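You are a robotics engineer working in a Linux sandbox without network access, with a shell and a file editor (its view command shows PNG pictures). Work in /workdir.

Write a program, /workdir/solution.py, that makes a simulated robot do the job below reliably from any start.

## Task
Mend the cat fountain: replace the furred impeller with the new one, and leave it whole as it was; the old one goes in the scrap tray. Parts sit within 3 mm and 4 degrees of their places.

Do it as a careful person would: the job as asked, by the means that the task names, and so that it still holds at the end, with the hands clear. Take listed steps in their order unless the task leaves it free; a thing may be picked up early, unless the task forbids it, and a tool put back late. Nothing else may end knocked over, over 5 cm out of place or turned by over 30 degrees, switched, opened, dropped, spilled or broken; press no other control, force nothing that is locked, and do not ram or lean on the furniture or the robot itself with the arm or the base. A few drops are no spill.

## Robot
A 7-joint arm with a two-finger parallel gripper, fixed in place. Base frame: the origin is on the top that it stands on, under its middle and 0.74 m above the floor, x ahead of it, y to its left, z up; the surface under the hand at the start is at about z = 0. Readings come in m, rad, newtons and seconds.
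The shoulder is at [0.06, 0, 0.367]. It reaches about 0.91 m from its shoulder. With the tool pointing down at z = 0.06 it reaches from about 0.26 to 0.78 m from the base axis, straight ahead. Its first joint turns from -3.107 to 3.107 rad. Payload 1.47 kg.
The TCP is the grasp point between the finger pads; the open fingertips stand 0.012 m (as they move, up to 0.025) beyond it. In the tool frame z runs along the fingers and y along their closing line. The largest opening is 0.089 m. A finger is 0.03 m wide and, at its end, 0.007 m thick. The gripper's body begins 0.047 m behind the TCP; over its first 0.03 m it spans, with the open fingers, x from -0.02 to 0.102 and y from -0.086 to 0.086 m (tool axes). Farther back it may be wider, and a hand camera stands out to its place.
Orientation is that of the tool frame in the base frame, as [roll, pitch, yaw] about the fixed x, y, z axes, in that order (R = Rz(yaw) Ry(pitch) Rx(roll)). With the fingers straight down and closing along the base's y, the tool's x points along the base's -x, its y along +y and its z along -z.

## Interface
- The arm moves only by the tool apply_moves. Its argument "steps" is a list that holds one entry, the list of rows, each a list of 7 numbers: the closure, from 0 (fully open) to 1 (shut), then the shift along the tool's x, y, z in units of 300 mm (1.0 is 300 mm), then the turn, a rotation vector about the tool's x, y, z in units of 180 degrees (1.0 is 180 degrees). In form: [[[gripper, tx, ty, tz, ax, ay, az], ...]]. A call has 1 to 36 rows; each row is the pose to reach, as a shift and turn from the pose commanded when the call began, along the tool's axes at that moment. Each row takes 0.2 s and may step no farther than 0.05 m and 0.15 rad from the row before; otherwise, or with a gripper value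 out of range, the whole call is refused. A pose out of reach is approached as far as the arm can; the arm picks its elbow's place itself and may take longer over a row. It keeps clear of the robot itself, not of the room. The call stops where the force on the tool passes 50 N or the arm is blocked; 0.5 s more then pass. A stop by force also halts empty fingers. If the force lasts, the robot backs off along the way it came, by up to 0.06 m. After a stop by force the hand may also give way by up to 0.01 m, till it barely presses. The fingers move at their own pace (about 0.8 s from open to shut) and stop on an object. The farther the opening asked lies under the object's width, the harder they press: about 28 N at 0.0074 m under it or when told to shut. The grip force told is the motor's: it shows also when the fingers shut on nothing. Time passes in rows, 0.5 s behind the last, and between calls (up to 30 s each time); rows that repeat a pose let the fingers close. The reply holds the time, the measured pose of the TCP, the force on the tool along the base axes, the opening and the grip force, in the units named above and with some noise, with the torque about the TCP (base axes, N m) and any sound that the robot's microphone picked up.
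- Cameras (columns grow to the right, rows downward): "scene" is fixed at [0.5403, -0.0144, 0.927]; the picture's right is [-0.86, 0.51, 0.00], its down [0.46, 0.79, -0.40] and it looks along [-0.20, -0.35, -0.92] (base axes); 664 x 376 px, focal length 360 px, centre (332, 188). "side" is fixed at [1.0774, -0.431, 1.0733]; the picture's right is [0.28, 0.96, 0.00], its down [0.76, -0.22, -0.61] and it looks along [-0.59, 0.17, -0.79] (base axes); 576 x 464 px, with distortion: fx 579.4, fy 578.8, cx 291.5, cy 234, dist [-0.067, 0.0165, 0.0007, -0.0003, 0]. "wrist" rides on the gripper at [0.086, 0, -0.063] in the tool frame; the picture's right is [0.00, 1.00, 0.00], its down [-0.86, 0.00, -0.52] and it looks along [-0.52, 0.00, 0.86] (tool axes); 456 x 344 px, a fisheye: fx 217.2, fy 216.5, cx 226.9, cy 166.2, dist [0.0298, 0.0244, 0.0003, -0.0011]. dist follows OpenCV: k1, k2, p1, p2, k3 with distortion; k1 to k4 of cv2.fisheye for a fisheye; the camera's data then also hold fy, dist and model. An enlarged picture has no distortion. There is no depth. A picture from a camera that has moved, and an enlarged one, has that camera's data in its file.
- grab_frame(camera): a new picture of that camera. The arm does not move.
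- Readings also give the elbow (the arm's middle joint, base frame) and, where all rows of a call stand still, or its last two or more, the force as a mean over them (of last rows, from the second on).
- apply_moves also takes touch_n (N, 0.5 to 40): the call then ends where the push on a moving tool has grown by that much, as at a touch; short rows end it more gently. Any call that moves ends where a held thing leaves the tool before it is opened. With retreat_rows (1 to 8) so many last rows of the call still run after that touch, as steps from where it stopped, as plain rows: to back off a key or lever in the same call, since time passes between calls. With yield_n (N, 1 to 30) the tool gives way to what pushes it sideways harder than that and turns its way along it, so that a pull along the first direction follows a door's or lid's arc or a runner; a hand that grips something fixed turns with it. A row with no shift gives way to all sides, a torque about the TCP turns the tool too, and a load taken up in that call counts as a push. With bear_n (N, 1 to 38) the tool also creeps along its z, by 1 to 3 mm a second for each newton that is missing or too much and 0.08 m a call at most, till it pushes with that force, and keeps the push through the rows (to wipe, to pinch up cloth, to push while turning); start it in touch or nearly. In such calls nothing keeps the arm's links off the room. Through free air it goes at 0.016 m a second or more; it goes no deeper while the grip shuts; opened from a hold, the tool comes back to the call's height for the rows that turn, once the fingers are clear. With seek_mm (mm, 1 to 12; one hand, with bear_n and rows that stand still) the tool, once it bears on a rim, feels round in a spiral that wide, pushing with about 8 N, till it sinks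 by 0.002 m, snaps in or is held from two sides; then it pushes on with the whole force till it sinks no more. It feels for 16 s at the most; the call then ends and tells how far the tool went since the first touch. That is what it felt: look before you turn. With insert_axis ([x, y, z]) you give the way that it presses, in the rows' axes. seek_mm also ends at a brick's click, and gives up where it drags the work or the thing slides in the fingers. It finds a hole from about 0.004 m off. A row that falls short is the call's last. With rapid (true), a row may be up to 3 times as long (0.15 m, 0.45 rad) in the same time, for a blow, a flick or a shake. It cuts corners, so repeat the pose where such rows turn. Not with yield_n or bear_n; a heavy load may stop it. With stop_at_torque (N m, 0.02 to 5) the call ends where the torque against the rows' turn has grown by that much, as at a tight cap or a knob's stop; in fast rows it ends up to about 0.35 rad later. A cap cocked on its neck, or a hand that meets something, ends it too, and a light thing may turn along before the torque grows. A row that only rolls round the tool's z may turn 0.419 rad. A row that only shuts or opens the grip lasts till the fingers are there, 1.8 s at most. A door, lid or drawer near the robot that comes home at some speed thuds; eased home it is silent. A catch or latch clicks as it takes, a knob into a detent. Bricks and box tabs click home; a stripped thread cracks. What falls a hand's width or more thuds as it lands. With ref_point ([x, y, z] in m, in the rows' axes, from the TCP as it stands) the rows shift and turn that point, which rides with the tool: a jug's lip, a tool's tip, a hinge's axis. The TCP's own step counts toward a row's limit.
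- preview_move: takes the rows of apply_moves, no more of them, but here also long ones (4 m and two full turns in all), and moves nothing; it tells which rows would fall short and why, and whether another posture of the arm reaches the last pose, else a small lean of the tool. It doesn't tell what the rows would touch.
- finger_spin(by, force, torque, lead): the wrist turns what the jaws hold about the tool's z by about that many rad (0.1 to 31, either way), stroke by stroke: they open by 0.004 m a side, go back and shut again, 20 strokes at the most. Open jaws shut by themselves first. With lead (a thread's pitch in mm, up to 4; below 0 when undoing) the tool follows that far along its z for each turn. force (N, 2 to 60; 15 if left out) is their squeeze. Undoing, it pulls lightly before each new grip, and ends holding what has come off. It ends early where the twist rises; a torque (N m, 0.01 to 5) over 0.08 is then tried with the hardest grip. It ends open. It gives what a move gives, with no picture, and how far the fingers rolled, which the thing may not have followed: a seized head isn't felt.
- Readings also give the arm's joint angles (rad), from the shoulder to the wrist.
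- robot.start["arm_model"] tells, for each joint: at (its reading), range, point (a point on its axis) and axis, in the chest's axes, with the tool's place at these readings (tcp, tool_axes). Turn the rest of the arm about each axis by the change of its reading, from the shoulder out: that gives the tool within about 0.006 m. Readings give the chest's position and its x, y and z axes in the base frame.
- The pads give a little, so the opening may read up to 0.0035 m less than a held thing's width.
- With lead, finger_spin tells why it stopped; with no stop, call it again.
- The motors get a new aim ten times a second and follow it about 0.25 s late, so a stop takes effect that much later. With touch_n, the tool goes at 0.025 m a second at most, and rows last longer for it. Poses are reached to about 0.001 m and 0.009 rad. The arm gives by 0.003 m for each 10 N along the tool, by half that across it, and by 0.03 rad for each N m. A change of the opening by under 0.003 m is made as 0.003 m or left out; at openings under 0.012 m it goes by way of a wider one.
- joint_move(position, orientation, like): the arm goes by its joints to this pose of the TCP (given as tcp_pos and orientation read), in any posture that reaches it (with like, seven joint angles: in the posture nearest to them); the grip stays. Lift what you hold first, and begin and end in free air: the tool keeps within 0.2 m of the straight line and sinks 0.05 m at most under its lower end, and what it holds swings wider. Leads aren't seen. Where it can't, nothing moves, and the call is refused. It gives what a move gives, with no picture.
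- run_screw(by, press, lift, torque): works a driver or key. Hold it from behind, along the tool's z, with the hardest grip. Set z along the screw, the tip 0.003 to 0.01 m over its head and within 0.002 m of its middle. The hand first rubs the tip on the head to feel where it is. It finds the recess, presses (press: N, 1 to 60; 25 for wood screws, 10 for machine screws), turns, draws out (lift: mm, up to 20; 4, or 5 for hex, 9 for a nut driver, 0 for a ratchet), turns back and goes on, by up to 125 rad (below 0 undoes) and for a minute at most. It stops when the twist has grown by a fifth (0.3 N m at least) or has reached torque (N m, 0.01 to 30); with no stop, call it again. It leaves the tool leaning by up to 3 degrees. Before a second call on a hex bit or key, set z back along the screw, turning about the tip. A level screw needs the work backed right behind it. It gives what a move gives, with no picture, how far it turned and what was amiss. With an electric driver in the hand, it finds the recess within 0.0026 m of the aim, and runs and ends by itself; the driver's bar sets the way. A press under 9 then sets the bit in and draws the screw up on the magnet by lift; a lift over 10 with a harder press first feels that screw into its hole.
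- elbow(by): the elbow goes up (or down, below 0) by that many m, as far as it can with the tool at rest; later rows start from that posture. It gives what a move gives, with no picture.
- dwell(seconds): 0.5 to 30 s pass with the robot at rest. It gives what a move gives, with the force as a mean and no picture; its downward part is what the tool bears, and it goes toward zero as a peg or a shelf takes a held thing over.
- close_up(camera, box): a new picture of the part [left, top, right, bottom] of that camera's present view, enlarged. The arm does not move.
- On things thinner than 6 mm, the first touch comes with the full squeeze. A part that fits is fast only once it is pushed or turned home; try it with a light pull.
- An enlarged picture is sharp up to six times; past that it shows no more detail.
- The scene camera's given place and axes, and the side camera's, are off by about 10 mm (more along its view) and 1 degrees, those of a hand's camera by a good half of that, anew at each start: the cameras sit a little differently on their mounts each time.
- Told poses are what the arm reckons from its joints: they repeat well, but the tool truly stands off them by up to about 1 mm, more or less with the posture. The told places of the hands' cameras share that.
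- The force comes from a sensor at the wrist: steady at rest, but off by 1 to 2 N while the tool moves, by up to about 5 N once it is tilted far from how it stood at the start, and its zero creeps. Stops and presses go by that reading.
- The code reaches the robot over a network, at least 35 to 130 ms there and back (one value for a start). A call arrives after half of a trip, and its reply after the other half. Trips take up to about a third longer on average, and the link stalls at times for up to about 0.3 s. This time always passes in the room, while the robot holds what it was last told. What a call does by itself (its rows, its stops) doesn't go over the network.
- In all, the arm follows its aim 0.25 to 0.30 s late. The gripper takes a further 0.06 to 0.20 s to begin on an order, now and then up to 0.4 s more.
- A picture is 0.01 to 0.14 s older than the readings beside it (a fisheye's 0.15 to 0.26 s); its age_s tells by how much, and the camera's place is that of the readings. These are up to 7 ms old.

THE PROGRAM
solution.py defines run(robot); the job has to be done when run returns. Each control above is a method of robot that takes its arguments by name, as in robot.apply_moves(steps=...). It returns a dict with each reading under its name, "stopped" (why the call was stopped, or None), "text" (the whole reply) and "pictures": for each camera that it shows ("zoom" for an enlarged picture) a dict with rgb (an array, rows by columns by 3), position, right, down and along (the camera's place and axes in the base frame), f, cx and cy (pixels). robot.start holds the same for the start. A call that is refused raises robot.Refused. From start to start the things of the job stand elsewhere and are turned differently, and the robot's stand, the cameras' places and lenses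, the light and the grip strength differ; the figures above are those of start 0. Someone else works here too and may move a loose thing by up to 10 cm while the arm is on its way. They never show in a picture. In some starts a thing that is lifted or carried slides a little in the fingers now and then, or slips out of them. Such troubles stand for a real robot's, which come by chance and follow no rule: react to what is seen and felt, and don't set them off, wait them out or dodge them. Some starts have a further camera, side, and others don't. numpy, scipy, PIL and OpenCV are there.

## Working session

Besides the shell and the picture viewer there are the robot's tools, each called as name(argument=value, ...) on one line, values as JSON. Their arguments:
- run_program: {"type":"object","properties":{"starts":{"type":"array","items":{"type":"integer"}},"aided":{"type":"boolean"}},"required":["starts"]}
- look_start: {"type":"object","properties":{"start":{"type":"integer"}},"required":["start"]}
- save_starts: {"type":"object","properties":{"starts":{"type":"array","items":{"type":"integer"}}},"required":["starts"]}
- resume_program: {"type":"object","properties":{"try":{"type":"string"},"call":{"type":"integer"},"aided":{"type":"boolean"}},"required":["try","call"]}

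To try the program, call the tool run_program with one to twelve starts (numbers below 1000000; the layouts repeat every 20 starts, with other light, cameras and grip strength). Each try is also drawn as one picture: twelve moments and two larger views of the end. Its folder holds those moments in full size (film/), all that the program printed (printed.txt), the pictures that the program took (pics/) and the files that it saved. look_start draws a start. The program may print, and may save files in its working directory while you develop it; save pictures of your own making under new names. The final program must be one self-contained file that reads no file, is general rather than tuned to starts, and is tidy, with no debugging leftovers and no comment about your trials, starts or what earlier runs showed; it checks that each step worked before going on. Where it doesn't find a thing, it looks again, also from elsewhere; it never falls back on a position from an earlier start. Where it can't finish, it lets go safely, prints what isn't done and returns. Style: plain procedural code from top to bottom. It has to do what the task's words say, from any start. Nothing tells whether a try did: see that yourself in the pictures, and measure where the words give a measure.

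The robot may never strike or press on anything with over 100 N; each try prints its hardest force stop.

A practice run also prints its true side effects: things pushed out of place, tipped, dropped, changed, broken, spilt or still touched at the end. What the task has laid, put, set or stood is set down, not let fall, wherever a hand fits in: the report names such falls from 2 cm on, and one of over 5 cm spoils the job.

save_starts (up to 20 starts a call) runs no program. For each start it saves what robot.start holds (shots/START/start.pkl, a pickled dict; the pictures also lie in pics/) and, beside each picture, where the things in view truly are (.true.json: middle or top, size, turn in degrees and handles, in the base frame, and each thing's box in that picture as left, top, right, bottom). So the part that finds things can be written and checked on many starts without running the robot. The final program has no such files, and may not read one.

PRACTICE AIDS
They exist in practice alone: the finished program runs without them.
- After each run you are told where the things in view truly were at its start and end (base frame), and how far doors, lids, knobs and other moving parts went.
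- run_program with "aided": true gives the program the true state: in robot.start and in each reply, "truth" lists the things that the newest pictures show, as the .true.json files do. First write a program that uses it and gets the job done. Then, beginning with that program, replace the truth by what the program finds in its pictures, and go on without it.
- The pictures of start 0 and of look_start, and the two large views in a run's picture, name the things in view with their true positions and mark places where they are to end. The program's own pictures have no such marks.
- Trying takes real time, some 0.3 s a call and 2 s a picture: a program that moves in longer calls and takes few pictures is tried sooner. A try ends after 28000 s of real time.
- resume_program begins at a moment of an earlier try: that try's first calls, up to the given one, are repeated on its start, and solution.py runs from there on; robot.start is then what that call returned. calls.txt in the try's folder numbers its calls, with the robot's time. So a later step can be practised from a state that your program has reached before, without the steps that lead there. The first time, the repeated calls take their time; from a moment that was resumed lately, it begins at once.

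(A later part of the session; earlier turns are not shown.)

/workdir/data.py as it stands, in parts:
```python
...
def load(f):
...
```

View /workdir/runs/024_start236/film.png

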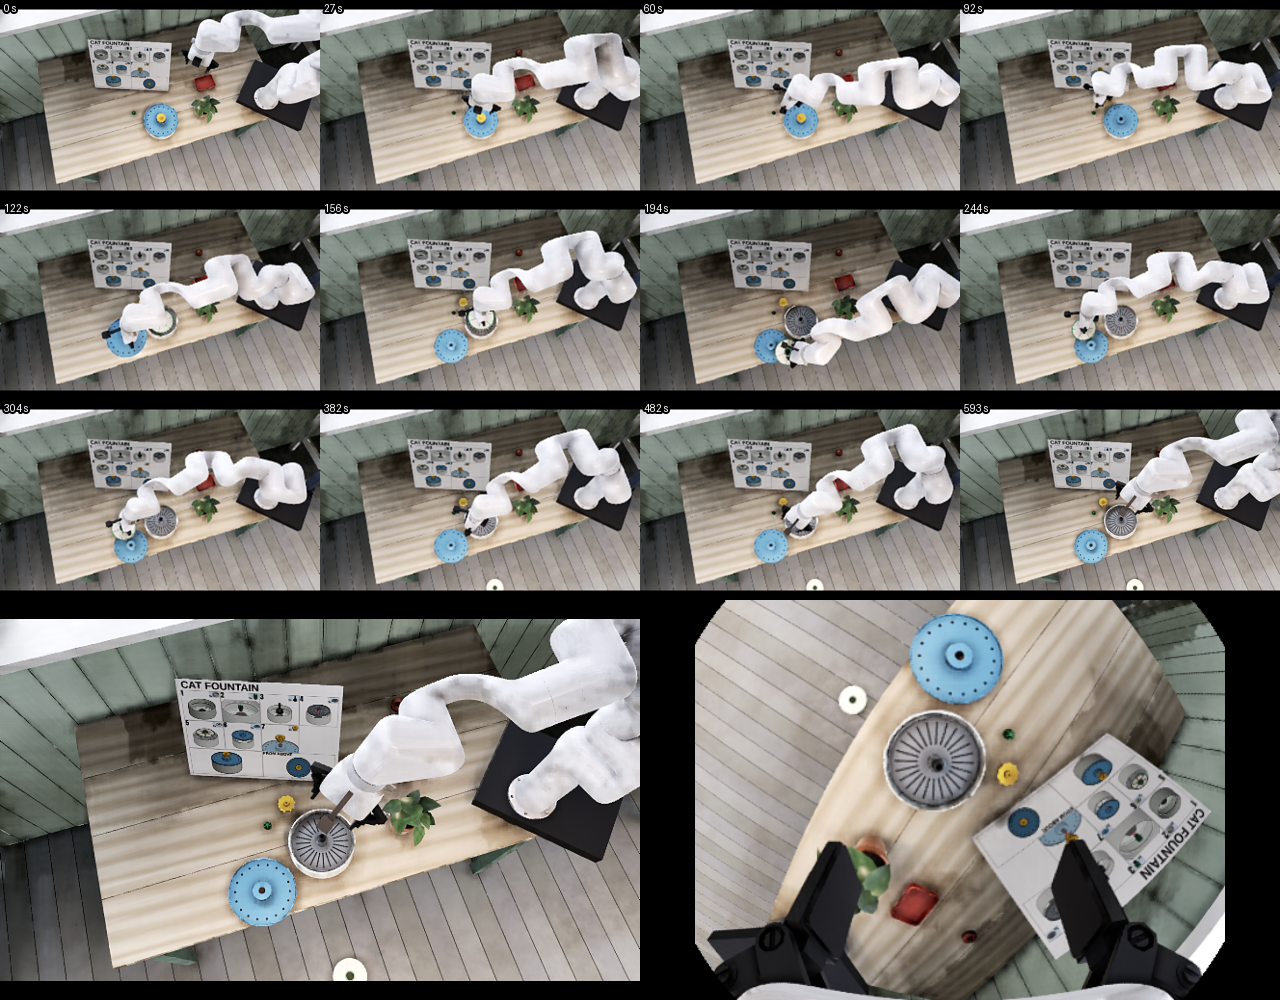

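```bash
cd /workdir && cat > t_mov.py <<'E'
import glob,sys,pickle,numpy as np
for d in sorted(glob.glob('runs/0*_start*')):
    if int(d[5:8])<int(sys.argv[1]): continue
    try: h=open(d+'/shots.pkl','rb')
    except: continue
    last={}; held=set(); k=-1
    while True:
        try: s=pickle.load(h); k+=1
        except EOFError: break
        if 'seen' not in s: break
        if s.get('held'): last.pop(s['held'],None)
        for n in set(s['seen']):
            if n==s.get('held') or 'centre' not in s['truth'][n]: continue
            c=np.array(s['truth'][n]['centre'])
            if n in last and np.linalg.norm(c-last[n][0])>.015 and abs(c[2]-last[n][0][2])<.003 and not any(np.linalg.norm((p-last[n][0])[:2])<.03 and p[2]<c[2]+.05 for t,p in last[n][2]):
                print(d[5:],n,'moved %.3f'%np.linalg.norm(c-last[n][0]),'between t',last[n][1],s['t'],'hand dist %.2f'%np.linalg.norm(s['tool'][0]-c),'held',s.get('held'),'turn',round(s['truth'][n]['yaw']-last[n][3]))
            last[n]=(c,s['t'],[],s['truth'][n]['yaw'])
        for n in last: last[n][2].append((s['t'],s['tool'][0]))
E
python t_mov.py 12 | cut -c1-130 | head -40
```

```text
015_start47 new impeller moved 0.095 between t 232.7 242.1 hand dist 0.11 held None turn 1
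016_start100 scrap tray moved 0.099 between t 205.2 224.6 hand dist 0.32 held None turn -76
016_start100 filter moved 0.061 between t 205.2 224.6 hand dist 0.21 held None turn 24
016_start101 cat fountain leaflet moved 0.080 between t 277.4 301.9 hand dist 0.18 held None turn -5
021_start200 cat fountain leaflet moved 0.029 between t 143.4 154.2 hand dist 0.26 held None turn -5
021_start200 cover moved 0.068 between t 575.7 579.8 hand dist 0.11 held None turn 0
021_start202 filter moved 0.028 between t 264.6 279.6 hand dist 0.23 held None turn 0
022_start217 cedar ring moved 0.171 between t 68.3 173.6 hand dist 0.40 held None turn -192
022_start217 cover moved 0.057 between t 475.9 553.0 hand dist 0.10 held None turn 0
023_start224 scrap tray moved 0.023 between t 202.6 216.7 hand dist 0.38 held None turn -2
```

```bash
cd /workdir && cat build.sh && wc -l fin/*.py && cat fin/a_head.py fin/b_move.py
```

```text
#!/bin/bash
cd /workdir/fin; cat a_head.py b_move.py c_shapes.py d_see.py f_bench.py g_plan.py h_look.py i_job.py z_debug.py $1 > ../solution.py; cd ..; python -m pyflakes solution.py 2>/dev/null; python -c "import solution"
  126 fin/a_head.py
  145 fin/b_move.py
   75 fin/c_shapes.py
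  278 fin/d_see.py
  187 fin/f_bench.py
  266 fin/g_plan.py
  189 fin/h_look.py
  290 fin/i_job.py
   46 fin/z_debug.py
   24 fin/zz_drop.py
   21 fin/zz_moved.py
   26 fin/zz_probe.py
 1673 total
"""Mend the cat fountain: take it apart, swap the impeller, put it together again."""
from contextlib import suppress

import cv2
import numpy as np
from scipy import ndimage
from scipy.spatial.transform import Rotation

# The things, in metres. seat: height of the foot in the whole fountain; body: height of its wide part;
# width: where the fingers take it; tip: height of the fingertips over the foot; waist: where they take it
# when it has fallen over; ribs: edges that they go between; fold: its turning symmetry (0: round);
# tint: weights of log red, green and blue that make it stand out; spot: size of its patch of that tint.
PARTS = {
    'spout': dict(seat=0.092, height=0.031, body=0.031, radius=0.0235, width=0.0463, tip=0.010, waist=0.025,
                  ribs=10, fold=10, tint=(0, 1, -1.2), spot=0.013),
    'dish': dict(seat=0.066, height=0.026, body=0.014, radius=0.090, width=0.0495, tip=0.0130,
                 floor=0.010, fold=18, tint=(-1, 0.5, 1), spot=0.045),
    'filter': dict(seat=0.053, height=0.022, body=0.009, radius=0.066, width=0.039, tip=0.0115,
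                   floor=0.009, fold=6, tint=(-1.2, 1.2, -0.2), spot=0.014),
    'carrier': dict(seat=0.050, height=0.030, body=0.013, radius=0.081, width=0.027, tip=0.010,
                    floor=0.0035, fold=24, tint=(-0.8, -0.4, 0.2), spot=0.04, spot_tint=(-1.5, 0, 1.2)),
    'cover': dict(seat=0.019, height=0.089, body=0.028, radius=0.026, width=0.016, tip=0.040, waist=0.052,
                  fold=0, tint=(-0.3, -0.3, 0), spot=0.016),
    'old impeller': dict(seat=0.014, height=0.027, body=0.027, radius=0.011, width=0.022, tip=0.0155, waist=0.020,
                         ribs=6, fold=2, tint=(-1, 0.2, -0.1), basin_tint=(1.4, 0, -1.6),
                         spot=0.007, spot_tint=(0.3, 0.3, -1)),
    'new impeller': dict(seat=0.014, height=0.027, body=0.027, radius=0.011, width=0.022, tip=0.0155, waist=0.020,
                         ribs=6, fold=6, tint=(-1, 0.6, 0), spot=0.007),
    'pump': dict(seat=0.0, height=0.027, body=0.027, radius=0.026, width=0.043,
                 fold=0, tint=(-0.3, -0.3, 0), spot=0.016),
    'riser': dict(seat=0.092, height=0.016, radius=0.008, fold=0, tint=(-0.3, -0.3, 0)),
    'tray': dict(height=0.022, radius=0.068, fold=2, tint=(0.8, -1, 0), spot=0.028),
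}
STACK = ('cover', 'carrier', 'filter', 'dish', 'spout')
DISCS = ('carrier', 'filter', 'dish')
BASIN_RADIUS, BASIN_BORE, BASIN_HEIGHT, BASIN_FLOOR = 0.088, 0.078, 0.072, 0.006
LEAFLET_WIDTH, LEAFLET_HEIGHT, LEAFLET_SLOPE = 0.42, 0.266, 0.55
BENCH_DEPTH = 0.72
TRAY_INSIDE, TRAY_OUTSIDE, TRAY_FLOOR = np.array([0.050, 0.035]), np.array([0.055, 0.040]), 0.004

OPENING = 0.0887
CAMERA = np.array([0.086, 0.0, -0.063])    # in tool axes
SHOULDER = np.array([0.06, 0.0, 0.367])
STAND_LOW, STAND_HIGH = np.array([-0.135, -0.145, 0.0]), np.array([0.145, 0.205, 0.1])
LOOKOUT_HEIGHT = 0.41
UP, FLAT = np.array([0.0, 0.0, 1.0]), np.array([1.0, 1.0, 0.0])
CELL, GRID = 0.01, (141, 141, 30)

arm = {}      # the robot, its commanded pose and opening, what it holds and how, and its last reply
world = {}    # what is known of the bench and of the wrist camera's mount
where = {}    # name -> (foot position, rotation), for the things that are not in the hand
seated = []   # what is in the fountain, from the pump up


class Stuck(Exception):
    """A step cannot be finished."""


    """A step went amiss and is to be tried again."""


# ---------------------------------------------------------------- geometry

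def rot(vector):
    return Rotation.from_rotvec(vector).as_matrix()


def rot_z(angle):
    return rot(np.multiply.outer(angle, UP))


def wrap(angle, period=2 * np.pi):
    return (angle + period / 2) % period - period / 2


def tilt(R):
    return np.arccos(np.clip(R[2, 2], -1, 1))


def apart(a, b):
    """Distance between places, on the level."""
    return np.linalg.norm((a - b)[..., :2], axis=-1)


def heading(R):
    return np.arctan2(R[..., 1, 0], R[..., 0, 0])


def bearing(p):
    """Direction of a place as seen from the arm's first joint."""
    return np.arctan2(p[..., 1] - SHOULDER[1], p[..., 0] - SHOULDER[0])


def radial(p):
    """Distance of a place from the arm's first joint, on the level."""
    return apart(p, SHOULDER)


def facing(R):
    """The way that the camera's side of a tool faces, from the fingers' closing line."""
    return np.arctan2(R[..., 0, 1], -R[..., 1, 1])


def joint_gap(*gaps):
    """Distance from a body, given the distances from its faces along axes at right angles."""
    gaps = np.array(gaps)
    return np.linalg.norm(np.maximum(gaps, 0), axis=0) + np.minimum(gaps.max(axis=0), 0)


def cylinder_gap(points, pose, radius, height, bore=-1.0):
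    x, y, z = np.moveaxis((points - pose[0]) @ pose[1], -1, 0)
    out = np.hypot(x, y)
    return joint_gap(np.maximum(out - radius, bore - out), np.maximum(z - height, -z))


def tool_down(yaw, lean=0.0):
    """Fingers down, camera towards yaw; lean swings the fingertips to the camera's side."""
    return rot_z(yaw) @ rot([0.0, -lean, 0.0]) @ np.diag([1.0, -1.0, -1.0])


def fingertip(width):
    """How far the fingertips stand beyond the TCP at this opening."""
    return np.sqrt(0.055 ** 2 - (width / 2 - 0.0089) ** 2) - 0.030


# ---------------------------------------------------------------- moving

def measured():
    reply = arm['reply']
    return np.array(reply['tcp_pos']), Rotation.from_euler('xyz', reply['orientation']).as_matrix()


def force():
    reply = arm['reply']
    return np.array(reply.get('mean force', reply['ft_force']))


def holding():
    return arm['held'] and arm['reply']['grip_width'] > arm['width'] + 0.004


def heard(sound):
    return any(line.startswith('heard') and sound in line for line in arm['reply']['text'].split('\n'))


def follow(poses, **options):
    """Run through tool poses, one a row. False if the arm stopped or fell short."""
    for first in range(0, len(poses), 36):
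        chunk = poses[first:first + 36]
        p0, R0 = arm['p'], arm['R']
        closure = np.clip(1 - arm['width'] / OPENING, 0, 1)
        rows = [[closure, *(R0.T @ (p - p0) / 0.3), *(Rotation.from_matrix(R0.T @ R).as_rotvec() / np.pi)]
                for p, R in chunk]
        reply = arm['reply'] = arm['robot'].apply_moves(steps=[np.array(rows).tolist()], **options)
        arm['p'], arm['R'] = chunk[-1]
        log(reply)  #DEBUG
        if reply['stopped'] or 'out of reach' in reply['text']:
            arm['p'], arm['R'] = measured()
            return False
    return True


def catch_up():
    """In free air the arm stands where it was sent, so its readings correct the record of that."""
    p, R = measured()
    arm['p'] = arm['p'] + 0.5 * (p - arm['p'])
    arm['R'] = arm['R'] @ rot(0.5 * Rotation.from_matrix(arm['R'].T @ R).as_rotvec())


def move(p, R=None, step=0.03, rest=1, **options):
    """A straight move, then some rows at rest."""
    p0, R0 = arm['p'], arm['R']
    turn = Rotation.from_matrix(R0.T @ (R0 if R is None else R)).as_rotvec()
    count = int(max(np.linalg.norm(p - p0) / step, np.linalg.norm(turn) / 0.12)) + 1
    shares = [*np.linspace(0, 1, count + 1)[1:], *[1.0] * rest]
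    return follow([(p0 + (p - p0) * s, R0 @ rot(turn * s)) for s in shares], **options)


def settle(p, R, within=0.0006):
    """Move to a pose close by, and correct until the readings agree with it."""
    for _ in range(3):
        catch_up()
        move(p, R, step=0.01, rest=2)
        if np.linalg.norm(p - measured()[0]) < within:
            break


def shift_up(by, **options):
    return move(arm['p'] + by * UP, **options)


def set_fingers(width):
    arm['width'] = width
    follow([(arm['p'], arm['R'])])


def swing(start, end, count):
    """Poses from one tool pose to another that keep off the arm's foot and the wrist's stops."""
    (p0, R0), (p1, R1) = start, end
    b0 = bearing(p0)
    sweep = bearing(p1) - b0
    spin = sweep + wrap(facing(R1) - bearing(p1)) - wrap(facing(R0) - b0)
    tilt = Rotation.from_matrix(R0.T @ rot_z(-spin) @ R1).as_rotvec()
    least = min(radial(p0), radial(p1), 0.3)
    poses = []
    for s in np.linspace(0, 1, count + 1)[1:]:
        p = p0 + (p1 - p0) * s
        p = p + (p - SHOULDER) * FLAT * max(0.0, least / radial(p) - 1)
        poses.append((p, rot_z(spin * s) @ R0 @ rot(tilt * s)))
    return poses


def glide(start, end):
    """swing() in as many rows as a smooth move takes."""
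    fine = [start] + swing(start, end, 20)
    length = max(max(np.linalg.norm(b[0] - a[0]) / 0.035, Rotation.from_matrix(a[1].T @ b[1]).magnitude() / 0.13)
                 for a, b in zip(fine, fine[1:]))
    return swing(start, end, int(20 * length) + 1)


def sweep_to(p, R):
    path = glide((arm['p'], arm['R']), (p, R))
    return follow(path + path[-1:] * 2)


def lookout(way, out=0.3, aside=0.0, lean=0.3):
    """A tool pose high over the bench, so far out along a bearing and so far aside of it."""
    p = SHOULDER * FLAT + rot_z(way) @ [out, aside, LOOKOUT_HEIGHT]
    return p, tool_down(bearing(p), lean)


def rise():
    if arm['p'][2] < LOOKOUT_HEIGHT - 0.01:
        outward = (arm['p'] - SHOULDER) * FLAT / radial(arm['p'])
        shift_up(min(0.1, LOOKOUT_HEIGHT - arm['p'][2]), rest=0)
        move(arm['p'] * FLAT + LOOKOUT_HEIGHT * UP - outward * max(radial(arm['p']) - 0.55, 0))


def raise_elbow():
    """Turns of the hand make the elbow sag to one side; bring it back up, with the tool at rest in free air."""
    elbow = np.array(arm['reply']['elbow']) - SHOULDER
    if abs((elbow @ rot_z(bearing(arm['p'])))[1]) > 0.07:
        with suppress(arm['robot'].Refused):
            arm['reply'] = arm['robot'].elbow(by=0.3)
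            log(arm['reply'])  #DEBUG
            note('ELBOW', (elbow @ rot_z(bearing(arm['p']))).round(2), ((np.array(arm['reply']['elbow']) - SHOULDER) @ rot_z(bearing(arm['p']))).round(2))  #DEBUG


def twisted():
    joints = arm['reply']['joint angles']
    return abs(joints[2]) > 1.5 or abs(joints[4]) > 1.8


def untwist(way):
    """Go to the lookout on a bearing and bring the arm into its plain posture there."""
    rise()
    move(arm['p'], rot_z(np.clip(arm['reply']['joint angles'][6], -0.4, 0.4)) @ arm['R'], rest=0)
    p, R = lookout(way, 0.4)
    if sweep_to(p, R) and not twisted():
        return
    try:
        arm['reply'] = arm['robot'].joint_move(
            position=p.tolist(), orientation=Rotation.from_matrix(R).as_euler('xyz').tolist(),
            like=[float(way), -0.1, 0, 1.6, 0, 1.1, 0])
        log(arm['reply'])  #DEBUG
    except arm['robot'].Refused:
        note('REFUSED')  #DEBUG
        return
    arm['p'], arm['R'] = measured()
    move(p, R, rest=2)
```

```bash
cd /workdir && cat fin/c_shapes.py fin/d_see.py
```

```text
# ---------------------------------------------------------------- shapes

def arc(radius, z, start=0.0, end=2 * np.pi, count=49):
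    angles = np.linspace(start, end, count)
    return np.stack([radius * np.cos(angles), radius * np.sin(angles), np.full(count, z)], axis=1)


def drum(*rims):
    """The convex body between some (radius, height) rims."""
    return np.vstack([arc(radius, z)[:-1] for radius, z in rims])


def block(xs, ys, zs):
    return np.stack(np.meshgrid(xs, ys, zs, indexing='ij'), axis=-1).reshape(-1, 3).astype(float)


def repeat(shade, piece, fold):
    return [(shade, piece @ rot_z(k * 2 * np.pi / fold).T) for k in range(fold)]


def impeller_shape(stem_shade, vane_tops):
    vanes = [(2, block((0, 0.0107), (-0.0008, 0.0008), (0.0169, top)) @ rot_z(k * np.pi / 3).T)
             for k, top in enumerate(vane_tops)]
    return [(stem_shade, drum((0.0072, 0.001), (0.0072, 0.0147))), (2, drum((0.0109, 0.0147), (0.0109, 0.0169))),
            (2, drum((0.0031, 0.0169), (0.0031, 0.0276))), *vanes]


PETAL = np.vstack([block([0.0211], (-0.0053, 0.0053), (0.021, 0.0301)), block([0.024], [0], (0.021, 0.0301))])
FILTER_PAD = np.vstack([arc(0.0625, 0.009, 0.015, np.pi / 3 - 0.015, 9), [0.0016, 0.0009, 0.009]])

# Each thing as convex pieces from the foot up: (shade, corners). A higher shade has more of its tint.
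SHAPES = {
    'spout': [(1, drum((0.0138, 0.0005), (0.0138, 0.021))), (1, drum((0.0218, 0.021), (0.0218, 0.0301))),
              *repeat(1, PETAL, 10), (1, drum((0.0065, 0.029), (0.0065, 0.031)))],
    'dish': [(1, drum((0.09, 0.006), (0.09, 0.014))), *repeat(0, arc(0.0024, 0.01, count=13) + [0.072, 0, 0], 18),
             (1, drum((0.0245, 0.01), (0.0245, 0.026)))],
    'filter': [(1, drum((0.0664, 0.009))), *repeat(0, FILTER_PAD, 6), (1, drum((0.0195, 0.009), (0.0195, 0.022)))],
    'carrier': [(1, drum((0.0778, 0.0126))), *repeat(2, block((0.0303, 0.0701), (-0.00125, 0.00125), [0.0035]), 24),
                (1, drum((0.0135, 0.0035), (0.0135, 0.03)))],
    'cover': [(1, drum((0.0258, 0), (0.0258, 0.027), (0.0247, 0.0283))),
              (1, drum((0.0078, 0.028), (0.0078, 0.0878), (0.0068, 0.0893)))],
    'old impeller': impeller_shape(2, (0.0276, 0.0276, 0.02) * 2),
    'new impeller': impeller_shape(1, (0.0276,) * 6),
    'pump': [(1, drum((0.0266, 0.0054), (0.0266, 0.02))), (1, drum((0.0222, 0.02), (0.0222, 0.027))),
             (2, drum((0.0082, 0.027)))],
    'riser': [(1, drum((0.0078, 0), (0.0078, 0.0148), (0.0068, 0.0163)))],
    'tray': [(1, np.vstack([block((-0.054, 0.054), (-0.033, 0.033), (0, 0.022)),
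                            block((-0.048, 0.048), (-0.039, 0.039), (0, 0.022))]))],
}
PLAIN = {'dish': SHAPES['dish'][:1], 'carrier': SHAPES['carrier'][:1],
         'filter': [SHAPES['filter'][0], (0, drum((0.0625, 0.009))), SHAPES['filter'][-1]]}
ROBOT = [block(*zip(STAND_LOW - 0.01, STAND_HIGH + 0.01)), SHOULDER * FLAT + drum((0.08, 0), (0.08, 0.35))]


def corners_of(name, pose):
    return pose[0] + np.vstack([corners for _, corners in SHAPES[name]]) @ pose[1].T


def middle_of(name, pose):
    return pose[0] + pose[1][:, 2] * PARTS[name]['height'] / 2


def hand_shape(width):
    """The fingers, their links and the palm as convex pieces in tool axes, drawn a little too large."""
    half, end = width / 2, fingertip(width)
    pieces = [block((-0.016, 0.016), (half - 0.0008, half + 0.008), (end + 0.0005, end - 0.05)),
              block((-0.016, 0.016), (half, half + 0.014), (end - 0.019, end - 0.05)),
              np.vstack([block((-0.018, 0.018), (half + 0.002, half + 0.024), (end - 0.04, end - 0.05)),
                         block((-0.018, 0.018), (0.004, 0.03), [-0.085])]),
              np.vstack([block((-0.014, 0.014), (half + 0.02, half + 0.044), (end - 0.06, end - 0.07)),
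                         block((-0.014, 0.014), (0.03, 0.05), [-0.10])])]
    palm = block((-0.04, 0.04), (-0.055, 0.055), (-0.064, -0.09))
    return [piece * [1, side, 1] for piece in pieces for side in (-1, 1)] + [palm]


# ---------------------------------------------------------------- seeing

def camera_pose(view, mount=None):
    """Place and axes (right, down, along) of a view's camera, with the wrist camera's mount put right."""
    axes = np.array([view['right'], view['down'], view['along']]).T
    if not view['on hand']:
        return view['position'], axes
    mount = world['mount'] if mount is None else mount
    return view['position'] + axes @ mount[:3], axes @ rot(mount[3:])


def project(view, points, mount=None):
    position, axes = camera_pose(view, mount)
    c = (points - position) @ axes
    out = np.hypot(c[..., 0], c[..., 1]) + 1e-9
    k = np.append(view.get('dist', []), np.zeros(5))
    if view.get('model') == 'fisheye':
        angle = np.minimum(np.arctan2(out, c[..., 2]), 1.6)
        radius = angle * np.polyval([k[3], k[2], k[1], k[0], 1], angle ** 2)
    else:
        slope = np.minimum(out / np.maximum(c[..., 2], 1e-6), 1.8)
        radius = slope * np.polyval([k[4], k[1], k[0], 1], slope ** 2)
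    return c[..., :2] * (radius / out)[..., None] * [view['f'], view.get('fy', view['f'])] + [view['cx'], view['cy']]


def sample(image, pixels, order=1):
    return ndimage.map_coordinates(image, [pixels[..., 1], pixels[..., 0]], order=order, mode='nearest')


def paint(canvas, corners, value):
    cv2.fillConvexPoly(canvas, cv2.convexHull(np.round(corners * 16).astype(np.int32)), value, shift=4)


def make_view(picture, tool=None, width=OPENING):
    """A picture with its colours as logarithms and a mask of what the hand leaves open."""
    view = dict(picture, log=np.log(picture['rgb'].astype(np.float32) + 20), tints={})
    view['on hand'] = tool is not None
    view['open'] = np.zeros(picture['rgb'].shape[:2], np.uint8)
    view['open'][2:-2, 2:-2] = 1
    if view.get('model') == 'fisheye':
        rows, columns = np.indices(view['open'].shape)
        view['open'][np.hypot(columns - view['cx'], rows - view['cy']) > 1.1 * view['f']] = 0
        view['open'][rows > view['cy'] + 0.64 * view['f']] = 0
    if tool is not None:
        for piece in hand_shape(width):
            shares = np.linspace(0, 1, 4)[:, None, None, None]
            edges = (piece[:, None] * shares + piece * (1 - shares)).reshape(-1, 3)
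            paint(view['open'], project(view, tool[0] + edges @ tool[1].T), 0)
    return view


def without(view, bodies):
    """A view in which some convex bodies, given by their corners, are masked as well."""
    hidden = np.zeros_like(view['open'])
    for corners in bodies:
        paint(hidden, project(view, corners), 1)
    return dict(view, open=view['open'] * (1 - cv2.dilate(hidden, np.ones((5, 5), np.uint8))), tints={})


def tint_of(name, place):
    """The tint that makes the edges of a thing stand out at a place."""
    in_basin = 'pump' in where and apart(place, where['pump'][0]) < BASIN_BORE
    return PARTS[name].get('basin_tint' if in_basin else 'tint', PARTS[name]['tint'])


def tinted(view, tint, blur):
    """The picture in a tint, blurred by so many pixels, without what is masked."""
    blur = 2 ** (round(2 * np.log2(max(blur, 0.7))) / 2)
    if (tint, blur) not in view['tints']:
        shown = view['open'].astype(np.float32) + 1e-5
        image, weight = (cv2.GaussianBlur(layer, (0, 0), blur)
                         for layer in (view['log'] @ np.float32(tint) * shown, shown))
        view['tints'][tint, blur] = image / weight
    return view['tints'][tint, blur]


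def screened(eye, points):
    """Which points, seen from an eye, lie behind the basin's wall or down in the pump."""
    if 'pump' not in where:
        return np.zeros(len(points), bool)
    sight = (eye - points) / np.linalg.norm(eye - points, axis=-1, keepdims=True)
    rays = points + np.multiply.outer(np.arange(0, 0.12, 0.005), sight)
    return ((cylinder_gap(rays, where['pump'], BASIN_RADIUS, BASIN_HEIGHT, BASIN_BORE + 0.003).min(axis=0) < 0)
            | (cylinder_gap(points, where['pump'], 0.015, PARTS['pump']['height']) < -0.001))


def outline(view, name, pose, count=300, plain=False):
    """Points on the edges that a thing shows in a view, and picture directions towards less of its tint.

    plain leaves out the holes, spokes and slots of the big parts. Also gives the share of it that is in view.
    """
    pieces = SHAPES[name]
    if plain and name in PLAIN:
        pieces = PLAIN[name]
    cuts = np.cumsum([len(corners) for _, corners in pieces])[:-1]
    local = np.vstack([corners for _, corners in pieces])
    pixels = project(view, pose[0] + local @ pose[1].T)
    low, zoom = pixels.min(axis=0), 480 / max(np.ptp(pixels, axis=0).max(), 1)
    drawn = (pixels - low) * zoom + 10
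    layers = list(zip(pieces, np.split(drawn, cuts)))
    from_above = (camera_pose(view)[0] - pose[0]) @ pose[1][:, 2] > PARTS[name]['height'] / 2
    canvas, sides = np.zeros((500, 500), np.uint8), []
    for (shade, corners), flat in layers if from_above else layers[::-1]:
        paint(canvas, flat, shade)
        hull = cv2.convexHull(flat.astype(np.float32), returnPoints=False).ravel()
        both = np.hstack([corners, flat])[hull]
        sides.append(np.stack([both, np.roll(both, -1, axis=0)], axis=1))
    sides = np.concatenate(sides)
    along = sides[:, 1] - sides[:, 0]
    lengths = np.linalg.norm(along[:, 3:], axis=1) + 1e-9
    marks = (np.arange(2 * count) + 0.5) * lengths.sum() / (2 * count)
    side = np.searchsorted(np.cumsum(lengths), marks)
    spots = sides[side, 1] - along[side] * ((np.cumsum(lengths)[side] - marks) / lengths[side])[:, None]
    normals = along[side, :2:-1] * [1, -1] / lengths[side, None]
    inner, outer = (sample(canvas, spots[:, 3:] + away * normals, 0).astype(int) for away in (-1.8, 1.8))
    shown = (inner != outer) & (sample(view['open'], (spots[:, 3:] - 10) / zoom + low, 0) > 0)
    shown &= ~screened(view['position'], pose[0] + spots[:, :3] @ pose[1].T)
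    share = shown.sum() / max((inner != outer).sum(), 1)
    return spots[shown, :3], (normals * np.sign(inner - outer)[:, None])[shown], share


def pixel_size(view, place):
    """Metres to a pixel, at a place."""
    return np.linalg.norm(place - view['position']) / view['f']


def find_edges(view, tint, pixels, normals, reach):
    """For each outline point, how far out the nearest fitting edge lies (pixels), and how clear it is (0 to 1)."""
    step = max(reach / 8, 0.5)
    image = tinted(view, tint, step)
    offsets = np.arange(-11, 12) * step
    profile = sample(image, pixels[:, None] + offsets[:, None] * normals[:, None])
    drop = profile[:, :-2] - profile[:, 2:]
    peak = (drop[:, 1:-1] >= drop[:, :-2]) & (drop[:, 1:-1] > drop[:, 2:])
    worth = np.sqrt(np.maximum(drop[:, 1:-1], 0)) * peak * np.exp(-0.5 * (offsets[2:-2] / reach) ** 2)
    best = worth.argmax(axis=1) + 1
    before, top, after = (drop[np.arange(len(best)), best + k] for k in (-1, 0, 1))
    offset = offsets[best + 1] + step * np.clip(0.5 * (after - before) / np.maximum(2 * top - before - after, 1e-6), -1, 1)
    found, across = pixels + offset[:, None] * normals, normals[:, ::-1] * [step, -step]
    askew = sample(image, found + across) - sample(image, found - across)
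    clear = np.clip(top / 0.06 - 0.25, 0, 1) * (worth.max(axis=1) > 0) * (np.abs(askew) < 0.7 * top)
    return offset, clear * sample(view['open'], found, 0)


def nudged(pose, change, axes, name):
    """A pose shifted, and turned about the thing's middle, along the given axes."""
    middle = middle_of(name, pose)
    turn = rot(axes @ change[3:6])
    return middle + axes @ change[:3] + turn @ (pose[0] - middle), turn @ pose[1]


def fit(name, views, guess, spread, axes=np.eye(3), reach=0.006, plain=False, mount_spread=0.0):
    """Lay a thing's outline on the edges in some views. Gives its pose and the share of the outline that fits.

    spread: how far the guess may be off, in shift and turn along the axes. reach: how far to look for edges at first.
    """
    size_spread = 0.0005 / PARTS[name]['radius'] * (not mount_spread)
    spread = np.concatenate([spread, [1.0, size_spread], np.repeat([0.006, 0.01], 3) * mount_spread])
    free = np.flatnonzero(spread)
    change, support = np.zeros(14), 0.0    # shift, turn, the edges' blur, size, and the camera's mount

    def place(view, local, x):
        p, R = nudged(guess, x, axes, name)
        return project(view, p + (1 + x[7]) * local @ R.T, world['mount'] + x[8:])

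    for narrow in (1, 1, 0.6, 0.6, 0.35, 0.2, 0.1, 0, 0):
        normal, pull, fitting = np.diag(spread[free] ** -2.0), -change[free] / spread[free] ** 2, []
        for view in views:
            local, normals, shown = outline(view, name, nudged(guess, change, axes, name), plain=plain)
            if len(local) < 12:
                continue
            pixels = place(view, local, change)
            span = max(max(narrow * reach, 0.0005) / pixel_size(view, guess[0]), 2.0)
            offset, clear = find_edges(view, tint_of(name, guess[0]), pixels + change[6] * normals, normals, span)
            slopes = np.stack([np.sum((place(view, local, change + 1e-5 * np.eye(14)[k]) - pixels) * normals, axis=1) / 1e-5
                               + (k == 6) for k in free], axis=1)
            weight = clear / (1 + (offset / (0.4 * span)) ** 2) * 400 * shown / len(local) / span ** 2
            normal += slopes.T @ (slopes * weight[:, None])
            pull += slopes.T @ (weight * offset)
            fitting.append((np.mean(clear * (np.abs(offset) < 0.6 * span)), shown))
        if not fitting:
            break
        change[free] += np.linalg.solve(normal, pull)
        share, shown = np.transpose(fitting)
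        support = share @ shown / max(shown.sum(), 0.4)
    world['mount'] = world['mount'] + change[8:]
    return nudged(guess, change, axes, name), support


def refit(name, views, guess, spread, axes=np.eye(3)):
    """fit(), tried again from other turns about the thing's axis if the first result is poor."""
    period = 2 * np.pi / max(PARTS[name]['fold'], 1)
    spread = np.array(spread) * [1, 1, 1, 1, 1, PARTS[name]['fold'] > 0]
    best = fit(name, views, guess, spread, axes)
    count = min(int(period * PARTS[name]['radius'] / 0.008) + 2, 6) if PARTS[name]['fold'] else 1
    for turn, reach in [(0, 0.003), (0, 0.012), *((wrap(period * k / count, period), 0.006) for k in range(1, count))]:
        if best[1] > 0.8:
            break
        best = max(best, fit(name, views, (guess[0], guess[1] @ rot_z(turn)), spread, axes, reach),
                   key=lambda result: result[1])
    return best


def standing_out(name, views, places, count):
    """The places, some way apart, that show a spot of a thing's tint and size in all views."""
    size, tint, votes = PARTS[name]['spot'], PARTS[name].get('spot_tint', PARTS[name]['tint']), []
    for view in views:
        pixels = project(view, places)
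        blur = size / pixel_size(view, places.mean(axis=0))
        contrast = sample(tinted(view, tint, blur) - tinted(view, tint, 2.5 * blur), pixels)
        votes.append(np.ma.array(contrast, mask=sample(view['open'], pixels, 0) == 0))
    votes = np.ma.array(votes)
    vote = ((votes.mean(axis=0) - votes.std(axis=0)) * np.minimum(votes.count(axis=0) / min(len(views), 3), 1)).filled(0)
    found = []
    while len(found) < count and vote.max() > 0.01:
        found.append(places[vote.argmax()])
        vote[np.linalg.norm(places - found[-1], axis=1) < PARTS[name]['radius'] + 0.015] = 0
    return found


def attitudes(name, most_tilt):
    """Rotations of a thing whose axes are spread evenly, up to a tilt."""
    step = 0.25 if name in DISCS or name == 'tray' else np.pi / 8
    turns = np.arange(12) * np.pi / 12 if name == 'tray' else [0.0]
    return [rot([lean * np.cos(way), lean * np.sin(way), 0]) @ rot_z(turn)
            for lean in np.arange(0, most_tilt + 0.01, step) for turn in turns
            for way in np.linspace(0, 2 * np.pi, int(2 * np.pi * abs(np.sin(lean)) / step) + 1, endpoint=False)]


def rough_poses(name, views, middle, turns, step, shifts):
    """For each rotation, the pose among some shifts from a place whose outline fits best. The best come first."""
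    scored = []
    for R in turns:
        foot = middle - R[:, 2] * PARTS[name]['height'] / 2
        feet = foot + shifts[shifts[:, 2] >= min(-0.008 - corners_of(name, (foot, R))[:, 2].min(), shifts[:, 2].max())]
        score = np.zeros(len(feet))
        for view in views:
            local, normals, shown = outline(view, name, (foot, R), 40, plain=True)
            blur = 0.7 * step / pixel_size(view, middle)
            pixels, image = project(view, local @ R.T + feet[:, None]), tinted(view, tint_of(name, middle), blur)
            inner, outer = (sample(image, pixels + away * normals, 0) for away in (-blur, blur))
            score += shown * np.tanh((inner - outer) / 0.25).sum(axis=1) / max(len(local), 1)
        scored.append((score.max(), (feet[score.argmax()], R)))
    return [pose for _, pose in sorted(scored, key=lambda result: -result[0])]


def afloat(name, pose):
    """How far a thing is over the floor under its middle."""
    lowest = pose[0][2] if tilt(pose[1]) < 0.1 else corners_of(name, pose)[:, 2].min()
    return lowest - floor_at(middle_of(name, pose), [name])


def recognise(name, views, middle, most_tilt):
    """The best pose of a thing near a place, and the share of its outline that fits."""
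    step, turns = PARTS[name]['radius'] / 16 + 0.002, attitudes(name, most_tilt)
    near, wide = np.arange(-3, 4) * step, np.arange(-6, 7) * step
    if name in DISCS and most_tilt:
        shifts = block(wide, wide, np.arange(0.01, 0.115, step) - middle[2])
    else:
        shifts = block(near, near, near if most_tilt else [0.0])
    if name not in DISCS:
        far = 1.8 * block(wide, wide, wide if most_tilt else [0.0])
        middle = middle_of(name, rough_poses(name, views, middle, turns[::3], 1.8 * step, far)[0])
    seeds = rough_poses(name, views, middle, turns, step, shifts)
    best_by_tilt = {round(tilt(seed[1]), 2): seed for seed in seeds[:5:-1]}
    spread = [0.02, 0.02, 0.02, 0.3, 0.3, 0.3] if most_tilt else [0.02, 0.02, 0.002, 0.005, 0.005, 0.3]
    best = (None, -1.0)
    for seed in [*seeds[:6], *best_by_tilt.values()]:
        rough, _ = fit(name, views, seed, np.array(spread) * [1, 1, 1, 1, 1, name == 'tray'], seed[1], 2 * step, plain=True)
        pose, support = refit(name, views, rough, spread, rough[1])
        if 'waist' in PARTS[name]:
            support *= np.interp(afloat(name, pose), (-0.009, -0.005, 0.006, 0.01), (0.5, 1, 1, 0.88))
        best = max(best, (pose, support), key=lambda result: result[1])
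        if best[1] > 0.85:
            break
    return best
```

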